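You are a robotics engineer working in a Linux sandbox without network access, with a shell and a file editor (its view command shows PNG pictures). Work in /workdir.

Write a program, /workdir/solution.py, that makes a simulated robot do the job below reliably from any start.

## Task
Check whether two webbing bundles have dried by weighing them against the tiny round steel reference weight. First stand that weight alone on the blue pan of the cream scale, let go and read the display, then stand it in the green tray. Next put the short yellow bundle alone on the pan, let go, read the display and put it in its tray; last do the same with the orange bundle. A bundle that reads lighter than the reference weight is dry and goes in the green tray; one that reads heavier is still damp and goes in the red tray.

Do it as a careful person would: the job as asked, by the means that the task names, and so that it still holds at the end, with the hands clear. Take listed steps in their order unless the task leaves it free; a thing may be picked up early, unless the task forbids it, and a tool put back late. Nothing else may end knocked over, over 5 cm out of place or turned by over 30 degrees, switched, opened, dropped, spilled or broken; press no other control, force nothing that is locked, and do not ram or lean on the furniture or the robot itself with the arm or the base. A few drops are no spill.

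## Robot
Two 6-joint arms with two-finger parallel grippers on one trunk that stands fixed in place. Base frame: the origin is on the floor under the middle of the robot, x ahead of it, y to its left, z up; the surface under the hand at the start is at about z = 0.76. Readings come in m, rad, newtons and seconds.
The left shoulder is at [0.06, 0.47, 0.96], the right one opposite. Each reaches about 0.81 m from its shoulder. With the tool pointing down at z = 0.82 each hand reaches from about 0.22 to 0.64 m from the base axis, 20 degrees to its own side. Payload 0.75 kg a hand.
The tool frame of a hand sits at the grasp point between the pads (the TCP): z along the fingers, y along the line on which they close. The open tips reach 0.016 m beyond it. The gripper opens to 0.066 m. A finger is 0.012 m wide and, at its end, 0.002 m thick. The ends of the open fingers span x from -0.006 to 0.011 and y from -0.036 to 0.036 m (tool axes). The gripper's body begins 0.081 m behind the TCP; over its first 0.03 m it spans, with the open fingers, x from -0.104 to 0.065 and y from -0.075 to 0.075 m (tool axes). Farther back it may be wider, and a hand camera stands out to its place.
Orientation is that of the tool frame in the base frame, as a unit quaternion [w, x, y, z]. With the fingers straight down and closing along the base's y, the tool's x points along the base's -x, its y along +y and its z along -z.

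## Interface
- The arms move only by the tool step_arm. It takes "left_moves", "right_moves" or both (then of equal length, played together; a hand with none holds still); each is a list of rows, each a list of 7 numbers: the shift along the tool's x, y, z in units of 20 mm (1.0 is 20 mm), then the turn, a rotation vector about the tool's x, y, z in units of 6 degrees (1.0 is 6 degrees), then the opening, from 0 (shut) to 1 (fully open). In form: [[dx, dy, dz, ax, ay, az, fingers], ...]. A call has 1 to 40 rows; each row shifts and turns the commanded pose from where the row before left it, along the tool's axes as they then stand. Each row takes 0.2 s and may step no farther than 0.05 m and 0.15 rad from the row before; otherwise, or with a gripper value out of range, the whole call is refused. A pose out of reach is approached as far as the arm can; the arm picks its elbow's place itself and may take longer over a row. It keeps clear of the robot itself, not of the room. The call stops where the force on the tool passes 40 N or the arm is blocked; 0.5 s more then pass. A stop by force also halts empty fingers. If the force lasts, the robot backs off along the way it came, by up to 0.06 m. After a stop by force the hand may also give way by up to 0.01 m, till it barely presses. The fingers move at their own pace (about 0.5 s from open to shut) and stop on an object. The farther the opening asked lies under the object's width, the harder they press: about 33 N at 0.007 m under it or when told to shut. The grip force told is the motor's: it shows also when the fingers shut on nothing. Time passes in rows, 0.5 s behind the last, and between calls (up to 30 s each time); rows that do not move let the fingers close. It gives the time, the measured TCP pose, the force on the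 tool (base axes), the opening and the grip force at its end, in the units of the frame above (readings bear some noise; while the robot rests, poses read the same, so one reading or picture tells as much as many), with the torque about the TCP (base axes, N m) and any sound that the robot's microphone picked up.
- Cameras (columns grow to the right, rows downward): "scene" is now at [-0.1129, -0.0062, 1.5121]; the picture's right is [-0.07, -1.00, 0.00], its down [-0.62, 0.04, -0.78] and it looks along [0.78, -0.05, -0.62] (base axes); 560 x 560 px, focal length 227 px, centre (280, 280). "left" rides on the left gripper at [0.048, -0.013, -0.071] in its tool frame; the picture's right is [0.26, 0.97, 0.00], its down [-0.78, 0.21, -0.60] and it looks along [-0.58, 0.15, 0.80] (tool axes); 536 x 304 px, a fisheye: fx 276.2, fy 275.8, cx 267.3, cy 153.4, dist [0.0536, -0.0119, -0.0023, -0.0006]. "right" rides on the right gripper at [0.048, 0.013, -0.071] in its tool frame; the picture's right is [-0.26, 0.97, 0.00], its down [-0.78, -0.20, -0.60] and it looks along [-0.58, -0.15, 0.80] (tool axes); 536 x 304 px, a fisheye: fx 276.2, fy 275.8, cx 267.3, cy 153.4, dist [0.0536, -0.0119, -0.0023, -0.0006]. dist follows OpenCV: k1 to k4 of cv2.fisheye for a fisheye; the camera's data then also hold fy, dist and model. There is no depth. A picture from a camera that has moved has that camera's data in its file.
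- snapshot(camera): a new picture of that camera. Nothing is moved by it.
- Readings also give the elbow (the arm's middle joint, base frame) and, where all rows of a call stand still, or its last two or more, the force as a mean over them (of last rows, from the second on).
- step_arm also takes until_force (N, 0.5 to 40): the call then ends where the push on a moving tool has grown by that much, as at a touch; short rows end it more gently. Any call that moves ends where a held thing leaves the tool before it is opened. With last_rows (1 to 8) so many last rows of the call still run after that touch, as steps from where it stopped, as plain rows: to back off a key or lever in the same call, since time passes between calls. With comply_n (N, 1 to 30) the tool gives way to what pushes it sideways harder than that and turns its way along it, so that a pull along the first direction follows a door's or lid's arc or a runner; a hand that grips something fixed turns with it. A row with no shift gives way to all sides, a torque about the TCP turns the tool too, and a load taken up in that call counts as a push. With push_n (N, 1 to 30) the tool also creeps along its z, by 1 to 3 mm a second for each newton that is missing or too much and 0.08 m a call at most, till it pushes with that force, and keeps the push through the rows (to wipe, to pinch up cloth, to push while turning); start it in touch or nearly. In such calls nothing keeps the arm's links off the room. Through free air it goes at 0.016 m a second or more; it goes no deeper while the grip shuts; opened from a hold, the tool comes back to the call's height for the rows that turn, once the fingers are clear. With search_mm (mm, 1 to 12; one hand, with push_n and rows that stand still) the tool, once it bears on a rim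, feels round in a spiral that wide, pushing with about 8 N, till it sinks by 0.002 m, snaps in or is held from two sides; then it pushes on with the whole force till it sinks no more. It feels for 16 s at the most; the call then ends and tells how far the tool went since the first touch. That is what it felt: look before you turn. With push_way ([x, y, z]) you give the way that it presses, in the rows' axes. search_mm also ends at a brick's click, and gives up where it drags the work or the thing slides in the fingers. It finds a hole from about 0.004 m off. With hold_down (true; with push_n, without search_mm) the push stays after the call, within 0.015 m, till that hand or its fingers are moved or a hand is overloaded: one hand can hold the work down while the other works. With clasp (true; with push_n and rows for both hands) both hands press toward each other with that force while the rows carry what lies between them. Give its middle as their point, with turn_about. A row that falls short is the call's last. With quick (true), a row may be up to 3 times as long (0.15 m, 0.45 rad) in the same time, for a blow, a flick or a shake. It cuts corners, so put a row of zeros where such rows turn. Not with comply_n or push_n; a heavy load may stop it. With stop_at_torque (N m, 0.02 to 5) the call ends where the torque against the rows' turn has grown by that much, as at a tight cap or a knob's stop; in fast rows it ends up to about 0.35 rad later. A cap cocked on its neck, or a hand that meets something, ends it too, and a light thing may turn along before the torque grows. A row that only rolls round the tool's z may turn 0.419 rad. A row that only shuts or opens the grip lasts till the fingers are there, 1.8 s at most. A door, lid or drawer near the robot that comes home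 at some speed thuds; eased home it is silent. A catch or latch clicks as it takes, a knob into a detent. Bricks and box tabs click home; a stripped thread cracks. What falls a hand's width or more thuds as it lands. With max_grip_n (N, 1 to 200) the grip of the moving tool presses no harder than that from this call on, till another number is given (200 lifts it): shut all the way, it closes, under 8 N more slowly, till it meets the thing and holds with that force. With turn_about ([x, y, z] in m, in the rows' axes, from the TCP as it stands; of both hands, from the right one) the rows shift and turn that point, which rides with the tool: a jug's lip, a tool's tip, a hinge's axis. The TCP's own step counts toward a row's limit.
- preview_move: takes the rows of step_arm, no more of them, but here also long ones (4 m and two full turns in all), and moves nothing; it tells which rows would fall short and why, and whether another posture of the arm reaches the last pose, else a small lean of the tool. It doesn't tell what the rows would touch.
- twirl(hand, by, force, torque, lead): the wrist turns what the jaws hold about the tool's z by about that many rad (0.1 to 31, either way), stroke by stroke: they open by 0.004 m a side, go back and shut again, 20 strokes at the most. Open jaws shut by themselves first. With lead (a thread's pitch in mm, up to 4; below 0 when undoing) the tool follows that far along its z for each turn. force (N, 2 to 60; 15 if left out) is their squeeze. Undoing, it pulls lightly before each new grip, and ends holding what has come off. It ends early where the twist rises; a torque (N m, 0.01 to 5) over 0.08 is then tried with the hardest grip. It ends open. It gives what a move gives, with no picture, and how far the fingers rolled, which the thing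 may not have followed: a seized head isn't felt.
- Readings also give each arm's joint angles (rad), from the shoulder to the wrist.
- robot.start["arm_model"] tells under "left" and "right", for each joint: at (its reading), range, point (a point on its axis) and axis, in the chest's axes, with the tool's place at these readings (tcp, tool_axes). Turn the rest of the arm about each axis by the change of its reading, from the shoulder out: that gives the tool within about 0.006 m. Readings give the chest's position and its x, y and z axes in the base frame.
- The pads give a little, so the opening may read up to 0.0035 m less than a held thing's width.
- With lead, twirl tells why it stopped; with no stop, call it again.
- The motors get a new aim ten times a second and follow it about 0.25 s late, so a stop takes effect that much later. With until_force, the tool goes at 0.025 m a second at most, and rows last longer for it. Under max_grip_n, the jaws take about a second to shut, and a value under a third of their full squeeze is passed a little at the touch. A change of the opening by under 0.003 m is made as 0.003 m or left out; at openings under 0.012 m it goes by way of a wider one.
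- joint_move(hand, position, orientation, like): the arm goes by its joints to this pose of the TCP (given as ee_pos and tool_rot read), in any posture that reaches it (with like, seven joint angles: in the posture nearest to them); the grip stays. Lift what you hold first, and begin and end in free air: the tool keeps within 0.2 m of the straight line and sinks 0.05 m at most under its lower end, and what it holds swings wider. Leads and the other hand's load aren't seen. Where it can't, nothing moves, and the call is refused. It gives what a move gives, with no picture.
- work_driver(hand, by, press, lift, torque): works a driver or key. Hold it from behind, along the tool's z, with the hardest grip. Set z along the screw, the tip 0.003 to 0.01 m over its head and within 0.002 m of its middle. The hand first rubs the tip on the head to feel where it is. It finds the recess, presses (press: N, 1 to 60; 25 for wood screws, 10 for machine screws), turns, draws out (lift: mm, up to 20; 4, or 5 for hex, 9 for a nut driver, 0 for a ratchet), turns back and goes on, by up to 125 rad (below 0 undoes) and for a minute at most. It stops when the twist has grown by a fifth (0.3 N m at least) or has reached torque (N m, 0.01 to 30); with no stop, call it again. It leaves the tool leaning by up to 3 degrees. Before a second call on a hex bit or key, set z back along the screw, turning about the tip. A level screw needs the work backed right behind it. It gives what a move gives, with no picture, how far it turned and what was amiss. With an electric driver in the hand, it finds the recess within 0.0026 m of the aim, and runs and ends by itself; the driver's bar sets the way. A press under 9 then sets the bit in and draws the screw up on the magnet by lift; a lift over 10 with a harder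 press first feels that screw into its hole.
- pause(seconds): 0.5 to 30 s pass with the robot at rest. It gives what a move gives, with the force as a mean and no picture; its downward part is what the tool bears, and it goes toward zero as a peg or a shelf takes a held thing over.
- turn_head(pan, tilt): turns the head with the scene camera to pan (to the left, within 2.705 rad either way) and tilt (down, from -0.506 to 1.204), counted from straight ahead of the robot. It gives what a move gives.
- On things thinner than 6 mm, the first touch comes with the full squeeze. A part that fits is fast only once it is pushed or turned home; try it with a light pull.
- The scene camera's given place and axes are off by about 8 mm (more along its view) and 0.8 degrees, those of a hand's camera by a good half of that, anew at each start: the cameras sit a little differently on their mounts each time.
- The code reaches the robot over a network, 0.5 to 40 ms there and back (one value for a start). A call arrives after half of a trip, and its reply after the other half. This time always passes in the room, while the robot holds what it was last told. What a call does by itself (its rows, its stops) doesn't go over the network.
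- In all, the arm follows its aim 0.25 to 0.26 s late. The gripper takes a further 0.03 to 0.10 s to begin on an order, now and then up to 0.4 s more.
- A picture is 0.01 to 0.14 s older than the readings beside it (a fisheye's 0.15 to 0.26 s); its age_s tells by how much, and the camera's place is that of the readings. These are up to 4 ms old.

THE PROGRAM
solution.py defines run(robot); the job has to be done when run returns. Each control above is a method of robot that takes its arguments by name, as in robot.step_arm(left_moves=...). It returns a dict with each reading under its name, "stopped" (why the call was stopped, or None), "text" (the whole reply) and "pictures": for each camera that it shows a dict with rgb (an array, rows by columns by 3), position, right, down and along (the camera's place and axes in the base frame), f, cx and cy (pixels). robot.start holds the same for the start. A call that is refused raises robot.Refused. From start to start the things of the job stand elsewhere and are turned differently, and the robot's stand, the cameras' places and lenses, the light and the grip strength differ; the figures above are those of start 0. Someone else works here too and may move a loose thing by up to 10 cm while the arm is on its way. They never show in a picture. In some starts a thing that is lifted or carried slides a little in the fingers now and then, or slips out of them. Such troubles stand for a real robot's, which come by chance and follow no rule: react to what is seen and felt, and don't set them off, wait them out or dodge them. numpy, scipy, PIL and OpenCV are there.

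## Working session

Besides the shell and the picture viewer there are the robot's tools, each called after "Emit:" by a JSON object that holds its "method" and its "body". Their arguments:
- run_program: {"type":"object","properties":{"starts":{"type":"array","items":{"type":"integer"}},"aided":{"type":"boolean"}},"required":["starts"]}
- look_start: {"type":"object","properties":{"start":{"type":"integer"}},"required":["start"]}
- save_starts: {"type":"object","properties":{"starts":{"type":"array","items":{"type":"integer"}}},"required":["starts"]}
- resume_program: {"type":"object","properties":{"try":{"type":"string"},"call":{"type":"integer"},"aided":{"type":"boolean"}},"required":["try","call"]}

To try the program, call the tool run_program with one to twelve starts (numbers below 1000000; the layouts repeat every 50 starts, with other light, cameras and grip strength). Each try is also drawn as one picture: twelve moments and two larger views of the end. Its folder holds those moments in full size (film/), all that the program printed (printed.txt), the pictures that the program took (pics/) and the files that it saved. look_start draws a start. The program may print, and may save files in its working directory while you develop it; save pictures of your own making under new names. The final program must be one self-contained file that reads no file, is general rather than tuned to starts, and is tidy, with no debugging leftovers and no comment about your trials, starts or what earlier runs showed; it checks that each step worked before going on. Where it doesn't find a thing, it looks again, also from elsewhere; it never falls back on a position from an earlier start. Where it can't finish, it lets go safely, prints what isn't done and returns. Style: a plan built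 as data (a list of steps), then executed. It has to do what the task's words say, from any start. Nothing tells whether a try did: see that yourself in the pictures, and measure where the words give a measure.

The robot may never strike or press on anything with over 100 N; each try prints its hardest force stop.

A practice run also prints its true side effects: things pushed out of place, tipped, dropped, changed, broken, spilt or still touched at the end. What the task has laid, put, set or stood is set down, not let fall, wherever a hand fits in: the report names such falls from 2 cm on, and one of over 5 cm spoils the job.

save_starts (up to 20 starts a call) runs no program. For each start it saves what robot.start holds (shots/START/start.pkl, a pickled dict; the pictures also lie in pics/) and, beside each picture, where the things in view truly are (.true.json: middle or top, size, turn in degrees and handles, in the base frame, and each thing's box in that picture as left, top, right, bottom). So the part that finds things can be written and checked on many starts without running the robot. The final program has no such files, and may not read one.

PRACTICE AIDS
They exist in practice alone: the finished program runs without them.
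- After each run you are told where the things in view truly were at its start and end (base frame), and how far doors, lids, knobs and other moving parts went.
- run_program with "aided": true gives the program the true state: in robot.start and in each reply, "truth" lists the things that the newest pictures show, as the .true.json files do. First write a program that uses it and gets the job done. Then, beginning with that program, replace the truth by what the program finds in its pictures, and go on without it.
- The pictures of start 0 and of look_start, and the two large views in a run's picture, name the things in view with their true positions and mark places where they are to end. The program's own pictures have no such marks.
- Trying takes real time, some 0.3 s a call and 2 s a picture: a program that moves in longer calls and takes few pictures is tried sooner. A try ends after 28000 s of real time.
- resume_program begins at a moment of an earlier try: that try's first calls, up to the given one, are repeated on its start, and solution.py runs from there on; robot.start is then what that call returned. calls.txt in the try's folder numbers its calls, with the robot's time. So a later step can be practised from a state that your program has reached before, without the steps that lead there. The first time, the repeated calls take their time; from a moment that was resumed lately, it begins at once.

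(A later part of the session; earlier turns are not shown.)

```bash
cd /workdir && ls && cat build.sh && wc -l src/*.py && cat src/a_head.py src/b_geom.py
```

```text
__pycache__
an1.py
an2.py
an3.py
bc.py
build.sh
cal1.py
cal2.py
cal3.py
col.py
col2.py
col3.py
d1.py
dev.py
dev_solution.py
devlog.py
e1.py
e2.py
e3.py
e4.py
e5.py
ed1.py
fing.py
fr.py
lib0.py
m1.py
m2.py
m3.py
m4.py
m5.py
m6.py
main.py
meas.py
mont.py
pics
pnp0.py
raw.py
runs
shots
show.py
solution.py
src
src_ctx4
start0
t_band.py
t_lie.py
t_plan.py
t_see.py
t_spots.py
t_wide.py
tab.py
v
v_spots.py
vis0.py
wc.py
wprof.py
ws.py
wt.py
#!/bin/sh
cd /workdir && cat src/[a-z]_*.py > main.py
  106 src/a_head.py
  109 src/b_geom.py
  203 src/c_pic.py
  142 src/d_belief.py
  364 src/e_see.py
  171 src/f_plan.py
   72 src/g_arm.py
  416 src/h_job.py
 1583 total
"""Weigh two webbing bundles against a steel reference weight and sort them into trays."""
import copy
from functools import cached_property
from itertools import islice, product
from typing import NamedTuple

import cv2
import numpy as np
from scipy.spatial.transform import Rotation

# Each step names a method of Job and gives its arguments.
PLAN = [
    ("survey",),
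    ("put", "weight", "scale"),
    ("read", "weight"),
    ("put", "weight", "green"),
    ("put", "yellow", "scale"),
    ("read", "yellow"),
    ("sort", "yellow"),
    ("put", "orange", "scale"),
    ("read", "orange"),
    ("sort", "orange"),
    ("finish",),
]

# ------------------------------------------------------------------ what the things are like
# Metres and radians. A thing's frame lies in the middle of its underside, with z up.

TABLE_Z = 0.76
HANDS = ("left", "right")
TRAYS = ("green", "red")
BUNDLES = ("yellow", "orange")
LOADS = ("weight",) + BUNDLES
SIZE = {
    "weight": np.array([0.024, 0.024, 0.040]),
    "yellow": np.array([0.154, 0.040, 0.025]),
    "orange": np.array([0.190, 0.060, 0.030]),
    "green": np.array([0.228, 0.248, 0.060]),
    "red": np.array([0.228, 0.248, 0.060]),
    "scale": np.array([0.380, 0.310, 0.104]),
}
# The coloured box that shows of a thing. A tray narrows downward; a bundle's white band stands out round its layers.
SHOWN = {"yellow": (0.153, 0.034, 0.024, 0.0015), "orange": (0.190, 0.054, 0.028, 0.002),
         "green": (0.238, 0.259, 0.060, 0.0015), "red": (0.238, 0.259, 0.060, 0.0015)}
BAND_LENGTH = 0.0265
TRAY_WALL, TRAY_FLOOR = 0.007, 0.004
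# Crates stand behind the trays; other gear takes up the bench from this far beside the outer tray's middle.
CLUTTER_HEIGHT, FREE_BESIDE_TRAY = 0.12, 0.46
PAN_MIDDLE, PAN_HALF = np.array([0.055, 0.0, 0.104]), np.array([0.133, 0.153])
LEVEL = {"scale": TABLE_Z + PAN_MIDDLE[2], "green": TABLE_Z + TRAY_FLOOR, "red": TABLE_Z + TRAY_FLOOR}
# Least and greatest x and y of the part of the bench that the hands can work on.
WORKSPACE = np.array([[0.24, -0.78], [0.76, 0.62]])
# Corners of the dark front panel and of the lit display, as the reader sees them, clockwise from top left.
PANEL = np.array([[-107, 133, 88], [-107, -133, 88], [-189, -133, 43], [-189, 133, 43]]) / 1000
DISPLAY = np.array([[-130, 105, 75.7], [-130, -17, 75.7], [-163, -17, 57.5], [-163, 105, 57.5]]) / 1000
# Radius and height of the weight at its foot, the rim of its body, both ends of its neck, and its knob.
FOOT, RIM, COLLAR, NECK, KNOB = np.array([[12, 0], [12, 25], [4.2, 30], [4.2, 34], [8, 40]]) / 1000
# Hue, leeway of the hue (degrees) and least saturation (of 255).
COLOUR = {"green": (128, 26, 60), "red": (1, 11, 90), "orange": (21, 6.5, 95),
          "yellow": (46, 10, 85), "blue": (225, 20, 100)}
# The display's digits. Their pitch and the width of the " g" behind them are shares of the display's width.
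DIGIT_PITCH, UNIT_WIDTH = 0.142, 0.234
DIGIT_ART = """
...++#+... ...+++.... ...+##+... ...+#++... .....+#+.. ..+++++++. ...++#+... +#######+. ...+##+... ...++++...
..######+. .+####+... .+######+. .+######+. ....+###.. .+#######. ..######+. +########. .+######+. .+######..
.###..+##. .##+##+... .##+..+##. +##+..###. ...+####.. .+#+...... .+##..+#+. ......+##. .##+..+##. .##+..###.
.##+...##. ....##+... ......+##. ......+##. ...##+##.. .##+...... .##+...... .....+##.. .##+..+##. +##...+##.
.##....##+ ....##+... ......###. .....+##+. ..##..##.. .#######.. .##+++++.. .....##+.. .+##++##+. +##...+##+
.##....##+ ....##+... ....+###.. ...+###+.. .##...##.. .########. +########. ....##+... ..+#####.. .###.+###+
.##....##+ ....##.... ...+##+... ....++##+. +#+...##.. .......##+ +##+..+##+ ...+##.... .##+..+##. .+#######+
.##+...##. ....##.... ..+##+.... ......+##. #########+ .......### .##....##+ ...##+.... +##....##+ ......+##.
.##+..+##. ....##.... .###...... +##...+##+ +#+######+ .++....##+ .##+...##+ ..+##+.... +##....##+ ..+...+##.
.+##++##+. .++####++. +####++++. .###++###. .....+##.. .###++###. .+##++###. ..+##..... .###..###. .###++##+.
..+####+.. .########. +########. ..#####+.. ......##.. ..+#####.. ..+####+.. ..+##..... ..######.. ..+####...
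"""

# ------------------------------------------------------------------ what the robot is like

SHOULDER = {"left": np.array([0.06, 0.47, 0.96]), "right": np.array([0.06, -0.47, 0.96])}
UPPER_ARM, FOREARM, WRIST_TO_TCP = np.array([0.06, 0.0, 0.3]), 0.3, 0.2
FULL_OPENING = 0.066
# Outline of an open finger as the hand camera sees it, in the tool frame.
FINGER_OUTLINE = np.array([[13.7, 45.9, -10], [8.4, 33, 17.6], [-2, 33, 17.6], [-16.2, 36.6, -25]]) / 1000
# Cuts through a finger along the tool's z: z, least x, greatest x, thickness.
FINGER_CUTS = np.array([[17.6, -2, 8.5, 2], [0, -8, 12, 9], [-20, -15, 16, 17], [-40, -22, 22, 23],
                        [-55, -28, 28, 26], [-75, -30, 30, 26]]) / 1000
# Least and greatest corner of the gripper's rail, its camera and the bracket opposite.
HAND_BLOCKS = np.array([[[-25, -75, -100], [25, 75, -75]], [[30, -35, -100], [65, 35, -70]],
                        [[-110, -35, -150], [-60, 35, -100]]]) / 1000
PINCH = np.array([0.003, 0.0, 0.010])
LONGEST_REACH = 0.59
# How far the command has to lead each joint for it to move, backward and forward.
JOINT_LAG = np.array([[-3, -44, -16, -4, -6, -4], [3.5, -2, 3, 4, 5, 5]]) / 1000
# Spread of the joints' errors at first, and what one radian of travel and one short move add to it.
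JOINT_ERROR = np.array([25, 15, 25, 45, 40, 70]) / 1000
JOINT_DRIFT = np.array([25, 20, 25, 40, 40, 45]) / 1000
JOINT_PLAY = np.array([2, 2, 3, 5, 5, 7]) / 1000
# The range in which each joint is at ease, and how far beyond it begins to be strained.
JOINT_EASE = np.array([[-1.4, -1.0, 1.05, -0.6, 0.8, -2.0], [1.4, 0.8, 2.3, 0.6, 1.75, 2.0]])
JOINT_GIVE = np.array([0.5, 0.3, 0.35, 0.8, 0.35, 0.5])
PARKED = {"left": (0.27, 0.42, 1.08), "right": (0.27, -0.42, 1.08)}
# How a hand camera looks at a thing: from how far, and at what angle above its axis.
GAZE = {"weight": (0.17, 0.2), "yellow": (0.23, 0.1), "orange": (0.26, 0.1), "scale": (0.2, 0.3)}
WIDE_GAZE, HAND_SIGHT = (0.28, 0.1), 0.36
# Metres a row.
BRISK, GENTLE = 0.022, 0.007


# ------------------------------------------------------------------ frames and kinematics

inverse = np.linalg.inv


def shift(x=0.0, y=0.0, z=0.0):
    """Frames that are only shifted; the arguments may be arrays."""
    frames = np.zeros(np.broadcast(x, y, z).shape + (4, 4)) + np.eye(4)
    frames[..., 0, 3], frames[..., 1, 3], frames[..., 2, 3] = x, y, z
    return frames


def turn(axis, angle):
    """Frames that are only turned about "x", "y" or "z"; the angle may be an array."""
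    i, j = {"x": (1, 2), "y": (2, 0), "z": (0, 1)}[axis]
    frames = np.zeros(np.shape(angle) + (4, 4)) + np.eye(4)
    frames[..., i, i] = frames[..., j, j] = np.cos(angle)
    frames[..., j, i], frames[..., i, j] = np.sin(angle), -np.sin(angle)
    return frames


def frame(position, axes):
    result = shift(*position)
    result[:3, :3] = axes
    return result


def nudge(step):
    """The frame reached by a shift and a rotation vector."""
    return frame(step[:3], cv2.Rodrigues(np.array(step[3:], float))[0])


def step_between(a, b):
    """The shift and rotation vector, in the axes of frame a, that lead to frame b."""
    step = inverse(a) @ b
    return np.r_[step[:3, 3], Rotation.from_matrix(step[:3, :3]).as_rotvec()]


def placed(frames, points):
    return points @ np.swapaxes(frames[..., :3, :3], -1, -2) + frames[..., None, :3, 3]


def unit(vectors):
    return vectors / np.maximum(np.linalg.norm(vectors, axis=-1, keepdims=True), 1e-12)


def grid(*axes):
    return np.stack(np.meshgrid(*axes, indexing="ij"), -1).reshape(-1, len(axes))


def span(half, step):
    """Evenly spaced values from -half to half, with zero among them."""
    return np.linspace(-half, half, 2 * int(np.ceil(half / step)) + 1)


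def in_workspace(points):
    return np.all((points[..., :2] > WORKSPACE[0]) & (points[..., :2] < WORKSPACE[1]), axis=-1)


def pointing(heading, tilt):
    """Tool orientation that points down, with the tips leaning by tilt toward the heading."""
    return turn("z", heading) @ turn("y", np.pi - tilt)


def forward(hand, joints):
    """Tool frames for joint angles. Both arms count their angles the way the right one does."""
    q = np.moveaxis(joints, -1, 0)
    elbow = shift(*SHOULDER[hand]) @ turn("z", q[0]) @ turn("y", q[1]) @ shift(*UPPER_ARM)
    wrist = elbow @ turn("y", q[2]) @ shift(z=FOREARM)
    return wrist @ turn("z", q[3]) @ turn("y", q[4]) @ turn("z", q[5]) @ shift(z=WRIST_TO_TCP)


def joints_for(hand, tools):
    """Joint angles for tool frames; the elbow is straight where they are out of reach."""
    x, y, z = np.moveaxis(tools[..., :3, 3] - WRIST_TO_TCP * tools[..., :3, 2] - SHOULDER[hand], -1, 0)
    upper, crook = np.linalg.norm(UPPER_ARM), np.arctan2(UPPER_ARM[0], UPPER_ARM[2])
    bend = np.arccos(np.clip((x * x + y * y + z * z - upper ** 2 - FOREARM ** 2) / (2 * upper * FOREARM), -1, 1))
    waist = np.arctan2(y, x)
    lean = np.arctan2(np.hypot(x, y), z) - np.arctan2(FOREARM * np.sin(bend), upper + FOREARM * np.cos(bend))
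    rest = turn("y", -lean - bend) @ turn("z", -waist) @ tools
    return np.stack([waist, lean - crook, bend + crook, np.arctan2(rest[..., 1, 2], rest[..., 0, 2]),
                     np.arccos(np.clip(rest[..., 2, 2], -1, 1)), np.arctan2(rest[..., 2, 1], -rest[..., 2, 0])], -1)


def box_edges(low, high, step=0.012):
    """Points along the twelve edges of a box."""
    points = grid(*(np.linspace(a, b, 2 + int((b - a) / step)) for a, b in zip(low, high)))
    return points[(np.isclose(points, low) | np.isclose(points, high)).sum(1) >= 2]


def bounds(size):
    return size * [-0.5, -0.5, 0], size * [0.5, 0.5, 1]


def middle_of(name, poses):
    return placed(poses, SIZE[name][None] * [0, 0, 0.5])[..., 0, :]


# The weight on its side, with its knob toward +x and its own x upward.
TOPPLED = shift(-RIM[1] / 2, 0, RIM[0]) @ turn("y", np.pi / 2) @ turn("z", np.pi)


def finger_points(opening, side):
    """Points along the edges of one finger, in the tool frame."""
    z = np.linspace(FINGER_CUTS[0, 0], FINGER_CUTS[-1, 0], 16)
    low, high, thickness = (np.interp(-z, -FINGER_CUTS[:, 0], FINGER_CUTS[:, k]) for k in (1, 2, 3))
    return np.vstack([np.c_[x, side * (opening / 2 + y), z] for x in (low, high) for y in (0 * z, thickness)])
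```

```bash
cd /workdir && cat src/c_pic.py src/d_belief.py
```

```text
# ------------------------------------------------------------------ pictures

class Picture:
    """One picture with its lens, and the posture of the arm that took it."""

    def __init__(self, camera, data, joints=None, opening=None):
        self.camera, self.joints, self.opening = camera, joints, opening
        self.rgb = np.ascontiguousarray(data["rgb"], np.uint8)
        axes = Rotation.from_matrix(np.array([data["right"], data["down"], data["along"]]).T).as_matrix()
        self.given_pose = frame(data["position"], axes)
        self.focal = np.array([data["f"], data.get("fy", data["f"])])
        self.centre = np.array([data["cx"], data["cy"]])
        self.bulge = np.r_[np.array(data["dist"])[::-1], 1.0] if data.get("model") == "fisheye" else None
        self.size = np.array(self.rgb.shape[1::-1])

    def project(self, points):
        """Pixels of points in the camera's frame."""
        if self.bulge is None:
            return self.centre + self.focal * points[..., :2] / np.maximum(points[..., 2:], 1e-6)
        radius = np.maximum(np.linalg.norm(points[..., :2], axis=-1, keepdims=True), 1e-9)
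        angle = np.minimum(np.arctan2(radius, points[..., 2:]), 1.5)
        return self.centre + self.focal * points[..., :2] * angle * np.polyval(self.bulge, angle ** 2) / radius

    def rays(self, pixels):
        """Unit directions of pixels in the camera's frame."""
        flat = (pixels - self.centre) / self.focal
        if self.bulge is None:
            return unit(np.c_[flat, np.ones(len(flat))])
        angle = radius = np.linalg.norm(flat, axis=1)
        for _ in range(6):
            angle = radius / np.polyval(self.bulge, angle ** 2)
        return np.c_[unit(flat) * np.sin(angle)[:, None], np.cos(angle)]

    def shows(self, pixels, margin=2):
        return np.all((pixels >= margin) & (pixels <= self.size - 1 - margin), axis=-1)

    @staticmethod
    def sample(image, pixels):
        """Values of an image at a table (rows by columns by 2) of pixels; zero outside."""
        pixels = np.clip(pixels, -9, 9999).astype(np.float32)
        return cv2.remap(image, pixels[..., 0], pixels[..., 1], cv2.INTER_LINEAR)

    @cached_property
    def smooth(self):
        return cv2.GaussianBlur(self.rgb.astype(np.float32), (0, 0), 0.7)

    @cached_property
    def hsv(self):
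        return cv2.cvtColor(self.smooth, cv2.COLOR_RGB2HSV) * np.float32([1, 255, 1])

    def coloured(self, name):
        """Mask of a colour, centred on the hue that its most vivid pixels have in this light."""
        hue, leeway, least_saturation = COLOUR[name]
        off = (self.hsv[..., 0] - hue + 180) % 360 - 180
        strong = (self.hsv[..., 1] > least_saturation) & (self.hsv[..., 2] > 40)
        vividness = cv2.erode(np.ptp(self.smooth, axis=2) * (strong & (np.abs(off) < leeway)), np.ones((3, 3)))
        vivid = vividness > max(0.75 * vividness.max(), 80)
        if vivid.sum() > 20:
            off = off - np.median(off[vivid])
        return cv2.morphologyEx((strong & (np.abs(off) < leeway)).astype(np.uint8), cv2.MORPH_OPEN, np.ones((3, 3)))

    def hull(self, points, margin=0):
        """Mask of the convex hull of points in the camera's frame, grown by a margin in pixels."""
        mask = np.zeros(self.rgb.shape[:2], np.uint8)
        corners = cv2.convexHull(np.round(np.clip(self.project(points), -3000, 3000)).astype(np.int32))
        return cv2.dilate(cv2.fillConvexPoly(mask, corners, 1), np.ones((2 * margin + 1,) * 2)) > 0

    @cached_property
    def _gradients(self):
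        """Colour gradients as a doubled-angle vector, their squared size, and the size that grain alone gives."""
        gx, gy = (cv2.Sobel(self.smooth, cv2.CV_32F, *order) / 8 for order in ((1, 0), (0, 1)))
        xx, yy, xy = (gx * gx).sum(2), (gy * gy).sum(2), (gx * gy).sum(2)
        return np.dstack([xx - yy, 2 * xy]), xx + yy, float(np.sqrt(np.percentile(xx + yy, 30)))

    @property
    def grain(self):
        return max(self._gradients[2], 0.6)

    @cached_property
    def edge_field(self):
        """Direction of the edges as a doubled-angle vector whose length nears 1 on a clear edge."""
        doubled, power, _ = self._gradients
        return doubled / (power + (5 * self.grain) ** 2)[..., None]


class Outline:
    """Sharp edges of a thing, as points with a direction, in the thing's frame. They may fall into groups."""

    def __init__(self, points, directions, groups=0):
        self.points, self.directions, self.groups = points, unit(directions), groups + np.zeros(len(points), int)

    @classmethod
    def of_groups(cls, *parts):
        whole = sum(parts[1:], parts[0])
        return cls(whole.points, whole.directions, np.repeat(range(len(parts)), [len(part.points) for part in parts]))

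    @classmethod
    def of_lines(cls, lines, spacing):
        points, directions = [], []
        for a, b in lines:
            count = max(4, round(np.linalg.norm(b - a) / spacing))
            points += [a + (b - a) * (k + 0.5) / count for k in range(count)]
            directions += [b - a] * count
        return cls(np.array(points), np.array(directions))

    @classmethod
    def of_polygons(cls, polygons, spacing):
        return cls.of_lines([line for p in polygons for line in zip(p, np.roll(p, 1, axis=0))], spacing)

    @classmethod
    def of_ring(cls, ring, arc, count):
        """The part of a ring (radius, height) round the z axis that lies within an arc to either side of +x."""
        angles = arc * np.linspace(-0.95, 0.95, count)
        x, y = np.cos(angles), np.sin(angles)
        return cls(np.c_[ring[0] * x, ring[0] * y, ring[1] + 0 * x], np.c_[-y, x, 0 * x])

    @classmethod
    def of_streaks(cls, low, high, angles, count):
        """Lines that run from one ring to another, at these angles from +x."""
        angles, shares = grid(angles, (np.arange(count) + 0.5) / count).T
        a, b = (np.c_[radius * np.cos(angles), radius * np.sin(angles), z + 0 * angles] for radius, z in (low, high))
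        return cls(a + (b - a) * shares[:, None], b - a)

    def __add__(self, other):
        return Outline(np.vstack([self.points, other.points]), np.vstack([self.directions, other.directions]))

    def moved(self, pose):
        return Outline(placed(pose, self.points), self.directions @ pose[:3, :3].T, self.groups)

    def part(self, chosen):
        return Outline(self.points[chosen], self.directions[chosen], self.groups[chosen])

    def seen(self, picture, views):
        """Pixels and normals of the edges, for frames of the thing in the camera's frame."""
        pixels = picture.project(placed(views, self.points))
        along = unit(picture.project(placed(views, self.points + 1e-4 * self.directions)) - pixels)
        return pixels, along[..., ::-1] * [-1, 1]

    def match(self, picture, views):
        """For each of many views, how well the picture has every group of these edges: 0 by chance, 1 at best."""
        members, scores = self.groups[:, None] == np.unique(self.groups), []
        for batch in np.array_split(views, len(views) // 4000 + 1):
            pixels, normals = self.seen(picture, batch)
            field, (nx, ny) = picture.sample(picture.edge_field, pixels), np.moveaxis(normals, -1, 0)
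            scores.append((field[..., 0] * (nx * nx - ny * ny) + field[..., 1] * 2 * nx * ny) @ members / members.sum(0))
        return np.exp(np.log(np.maximum(np.vstack(scores), 0.01)).mean(1))

    def search(self, picture, views, *stages):
        """The best view and its match. Each stage tries its steps from the best views so far."""
        scores = self.match(picture, views)
        for steps in stages:
            views = (views[np.argsort(-scores)[:30], None] @ steps).reshape(-1, 4, 4)
            scores = self.match(picture, views)
        return views[np.argmax(scores)], scores.max()

    def misfit(self, picture, view, reach):
        """Pair the edges with those in the picture; gives their distances in pixels as a function of the view."""
        pixels, normals = self.seen(picture, view)
        offsets = span(reach, 0.2)
        probes = pixels[:, None] + offsets[:, None] * normals[:, None]
        contrast = np.linalg.norm(picture.sample(picture.smooth, probes + normals[:, None])
                                  - picture.sample(picture.smooth, probes - normals[:, None]), axis=-1)
        best = np.argmax(contrast * (1 - 0.3 * (offsets / reach) ** 2), axis=1)
        found = pixels + offsets[best, None] * normals
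        clear = ((contrast.max(1) > 7 * picture.grain) & (np.abs(offsets[best]) < reach - 0.1)
                 & picture.shows(pixels, reach + 2))
        points, found, normals = self.points[clear], found[clear], normals[clear]
        return lambda view: ((picture.project(placed(view, points)) - found) * normals).sum(1)


def outside_box(rays, view, corners):
    """Angles by which rays miss a box with these eight corners; negative for those that meet it."""
    seen = placed(view, corners)
    planes = unit(np.cross(seen[BOX_EDGES[:, 0]], seen[BOX_EDGES[:, 1]]))
    planes = np.vstack([planes, -planes])
    planes = planes[(planes @ seen.T).max(1) < 1e-9]
    return (rays @ planes.T).max(1) if len(planes) else np.ones(len(rays))


def box_corners(length, width, height, inset=0.0):
    """Corners of a box whose underside may be drawn in all round."""
    return np.array([[x * (length / 2 - inset * (1 - z)), y * (width / 2 - inset * (1 - z)), z * height]
                     for x, y, z in product((-1, 1), (-1, 1), (0, 1))])


BOX_EDGES = np.array([(k, k | bit) for k in range(8) for bit in (1, 2, 4) if not k & bit])
CORNERS = {name: box_corners(*shape) for name, shape in SHOWN.items()}
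FINGERS = Outline.of_lines([(a * [1, side, 1], b * [1, side, 1]) for side in (1, -1)
                            for a, b in zip(FINGER_OUTLINE, FINGER_OUTLINE[1:])], 0.0025)
PAN = PAN_MIDDLE + np.array([[1, 1, 0], [1, -1, 0], [-1, -1, 0], [-1, 1, 0]]) * np.r_[PAN_HALF, 0]
SCALE_TOP = Outline.of_polygons([PAN, PANEL, DISPLAY], 0.02)
SCALE_FRONT = Outline.of_polygons([DISPLAY], 0.006)
# The weight for a viewer toward +x. Its polished faces mirror the room as streaks that run along them.
WEIGHT_RIMS = Outline.of_ring(KNOB, np.pi, 20) + Outline.of_ring(RIM, 1.9, 20)
WEIGHT_TOP = WEIGHT_RIMS + Outline.of_ring(FOOT, 1.2, 6) + Outline.of_streaks(RIM, COLLAR, np.linspace(-1.8, 1.8, 16), 1)
WEIGHT_SIDE = Outline.of_groups(
    Outline.of_ring(FOOT, 1.0, 10),
    Outline.of_ring(RIM, 1.2, 10) + Outline.of_ring(KNOB, 1.2, 6),
    Outline.of_streaks(FOOT, RIM, np.linspace(-0.9, 0.9, 10), 3),
    Outline.of_streaks(COLLAR, NECK, np.linspace(-1.4, 1.4, 5), 2) + Outline.of_streaks(NECK, KNOB, [-1.57, 1.57], 3))
WEIGHT_FLANK = Outline.of_streaks(FOOT + [0, 0.002], RIM - [0, 0.002], np.linspace(-1.1, 1.1, 23), 6).points


# ------------------------------------------------------------------ what is known, and how well

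class Belief:
    """A Kalman filter over where things stand, how the cameras sit, and how far the joints are off their readings."""

    PARTS = HANDS + ("left camera", "right camera", "scene camera") + tuple(SIZE)
    SLOT = {name: np.arange(6 * k, 6 * k + 6) for k, name in enumerate(PARTS)}
    SETTLED = np.array([0.004, 0.004, 0.0004, 0.004, 0.004, 0.06])
    GLIMPSED = np.array([0.012, 0.012, 0.0004, 0.004, 0.004, 0.1])
    SHIFTED = np.array([0.05, 0.05, 0.0004, 0.004, 0.004, 0.5])
    CREEPING = np.array([0.0005, 0.0005, 0.0, 0.0, 0.0, 0.004])
    SLIDING = np.array([0.003, 0.003, 0.003, 0.05, 0.05, 0.05])

    def __init__(self):
        self.mean, self.covariance = np.zeros(6 * len(self.PARTS)), np.eye(6 * len(self.PARTS))
        self.base, self.holder, self.clutter = {}, {}, []
        for hand in HANDS:
            self.reset(hand, None, JOINT_ERROR)
        self.reset("scene camera", np.eye(4), [0.006, 0.006, 0.012, 0.012, 0.012, 0.012])

    def copy(self):
        return copy.deepcopy(self)

    def reset(self, name, pose, spread, holder=None):
        """Forget a part and start anew from a pose; that of a held thing is given in its holder's tool frame."""
        slot = self.SLOT[name]
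        self.base[name], self.holder[name], self.mean[slot] = pose, holder, 0
        self.covariance[slot], self.covariance[:, slot] = 0, 0
        self.loosen(name, spread)

    def loosen(self, name, spread):
        """Grow less sure of a part. The weight is round, so its turn about its own axis is left alone."""
        if name == "weight":
            spread = np.r_[spread[[2, 1, 0, 5, 4] if self.toppled(name) else slice(5)], 1e-5]
        self.covariance[self.SLOT[name], self.SLOT[name]] += np.square(spread)

    def supposing(self, name, pose, spread=SHIFTED):
        """The belief that a thing has come to rest near this pose, on the surface under it."""
        if name == "weight" and pose[2, 2] < 0.7:
            spot, ahead, posture = (pose @ shift(z=RIM[1] / 2))[:3, 3], pose[:2, 2], TOPPLED
        else:
            spot, ahead, posture = pose[:3, 3], pose[:2, 0], np.eye(4)
        level = self.level(spot) if name in LOADS else TABLE_Z
        result = self.copy()
        result.reset(name, shift(*spot[:2], level) @ turn("z", np.arctan2(ahead[1], ahead[0])) @ posture, spread)
        return result

    def forget(self, name):
        self.base.pop(name, None)

    def knows(self, name):
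        return name in self.base

    def toppled(self, name):
        return self.knows(name) and not self.holder[name] and self.base[name][2, 2] < 0.7

    def pose(self, name, mean=None):
        return self.base[name] @ nudge((self.mean if mean is None else mean)[self.SLOT[name]])

    def joint_errors(self, hand):
        return self.mean[self.SLOT[hand]]

    def camera(self, picture, mean=None):
        """Frame of the camera that took a picture."""
        mean = self.mean if mean is None else mean
        pose = self.pose(picture.camera + " camera", mean)
        if picture.camera == "scene":
            return picture.given_pose @ pose
        return forward(picture.camera, picture.joints + mean[self.SLOT[picture.camera]]) @ pose

    def _rides_along(self, picture, name):
        return name == "fingers" or self.holder[name] == picture.camera

    def view(self, picture, name, mean=None):
        """Frame of a thing, or of the camera's own fingers, in the camera's frame."""
        pose = np.eye(4) if name == "fingers" else self.pose(name, mean)
        if self._rides_along(picture, name):
            return inverse(self.pose(picture.camera + " camera", mean)) @ pose
        return inverse(self.camera(picture, mean)) @ pose

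    def refined(self, picture, name, misfit, noise, tolerances):
        """The belief that best explains a misfit (pixels, as a function of the view), and what that costs.

        All pixels together count like a dozen independent ones with the given noise; those beyond
        the tolerance, which shrinks from round to round, count for little.
        """
        parts = [picture.camera + " camera"] + [name] * (name != "fingers")
        if picture.camera != "scene" and not self._rides_along(picture, name):
            parts.append(picture.camera)
        slots = np.concatenate([self.SLOT[part] for part in parts])
        gain = self.covariance[:, slots] @ inverse(np.linalg.cholesky(self.covariance[np.ix_(slots, slots)])).T
        z, identity, small = np.zeros(len(slots)), np.eye(len(slots)), 1e-5
        for tolerance in tolerances:
            mean = self.mean + gain @ z
            view = self.view(picture, name, mean)
            errors = misfit(view)
            by_view = np.array([misfit(view @ nudge(small * axis)) - errors for axis in np.eye(6)]).T / small
            steps = inverse(view) @ [self.view(picture, name, mean + small * column) for column in gain.T] / small
            slopes = by_view @ steps[:, [0, 1, 2, 2, 0, 1], [3, 3, 3, 1, 2, 0]].T
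            worth = min(1.0, 12 / max(len(errors), 1)) / noise ** 2
            weights = worth / (1 + (errors / tolerance) ** 2)
            curvature = identity + slopes.T @ (weights[:, None] * slopes)
            z = z - np.linalg.solve(curvature, z + slopes.T @ (weights * errors))
        result = self.copy()
        result.mean = self.mean + gain @ z
        result.covariance = self.covariance - gain @ (identity - inverse(curvature)) @ gain.T
        errors = misfit(result.view(picture, name))
        return result, z @ z + worth * tolerance ** 2 * np.log1p((errors / tolerance) ** 2).sum()

    def on_level(self, picture, pixels, height):
        """Where the rays of pixels meet a level plane; far away for those that do not."""
        camera = self.camera(picture)
        rays = picture.rays(pixels) @ camera[:3, :3].T
        return camera[:3, 3] + rays * ((height - camera[2, 3]) / np.minimum(rays[:, 2], -1e-3))[:, None]

    def covers(self, place, points):
        """Whether points lie over the scale's pan or a tray."""
        if not self.knows(place):
            return np.zeros(np.shape(points)[:-1], bool)
        pose = self.pose(place)
        local = (points[..., :2] - pose[:2, 3]) @ pose[:2, :2]
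        middle, half = (PAN_MIDDLE[:2], PAN_HALF) if place == "scale" else (0, SIZE[place][:2] / 2)
        return np.all(np.abs(local - middle) < half, axis=-1)

    def level(self, points):
        """Height of the surface that a thing rests on at these points."""
        return np.select([self.covers(place, points) for place in LEVEL], list(LEVEL.values()), TABLE_Z)

    def resting_at(self, picture, name, pixels, rise):
        """Where a thing may rest in plain sight if its part of this height shows at these pixels; and at which."""
        eye, spots, indices = self.camera(picture)[:3, 3], [], []
        for level in {TABLE_Z, *LEVEL.values()}:
            points = self.on_level(picture, pixels, level + rise) - [0, 0, rise]
            near = picture.camera == "scene" or np.linalg.norm(points - eye, axis=1) < HAND_SIGHT
            indices.append(np.flatnonzero((self.level(points) == level) & in_workspace(points) & near))
            spots.append(points[indices[-1]])
        spots, indices = np.vstack(spots), np.concatenate(indices)
        sights = np.linspace(spots, spots + 0.16 * unit(eye - spots), 17, axis=1) + [0, 0, rise]
        plain = Room(self, without=(name, "table")).gap(sights, enough=0.0) > -0.008
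        return spots[plain], indices[plain]
```

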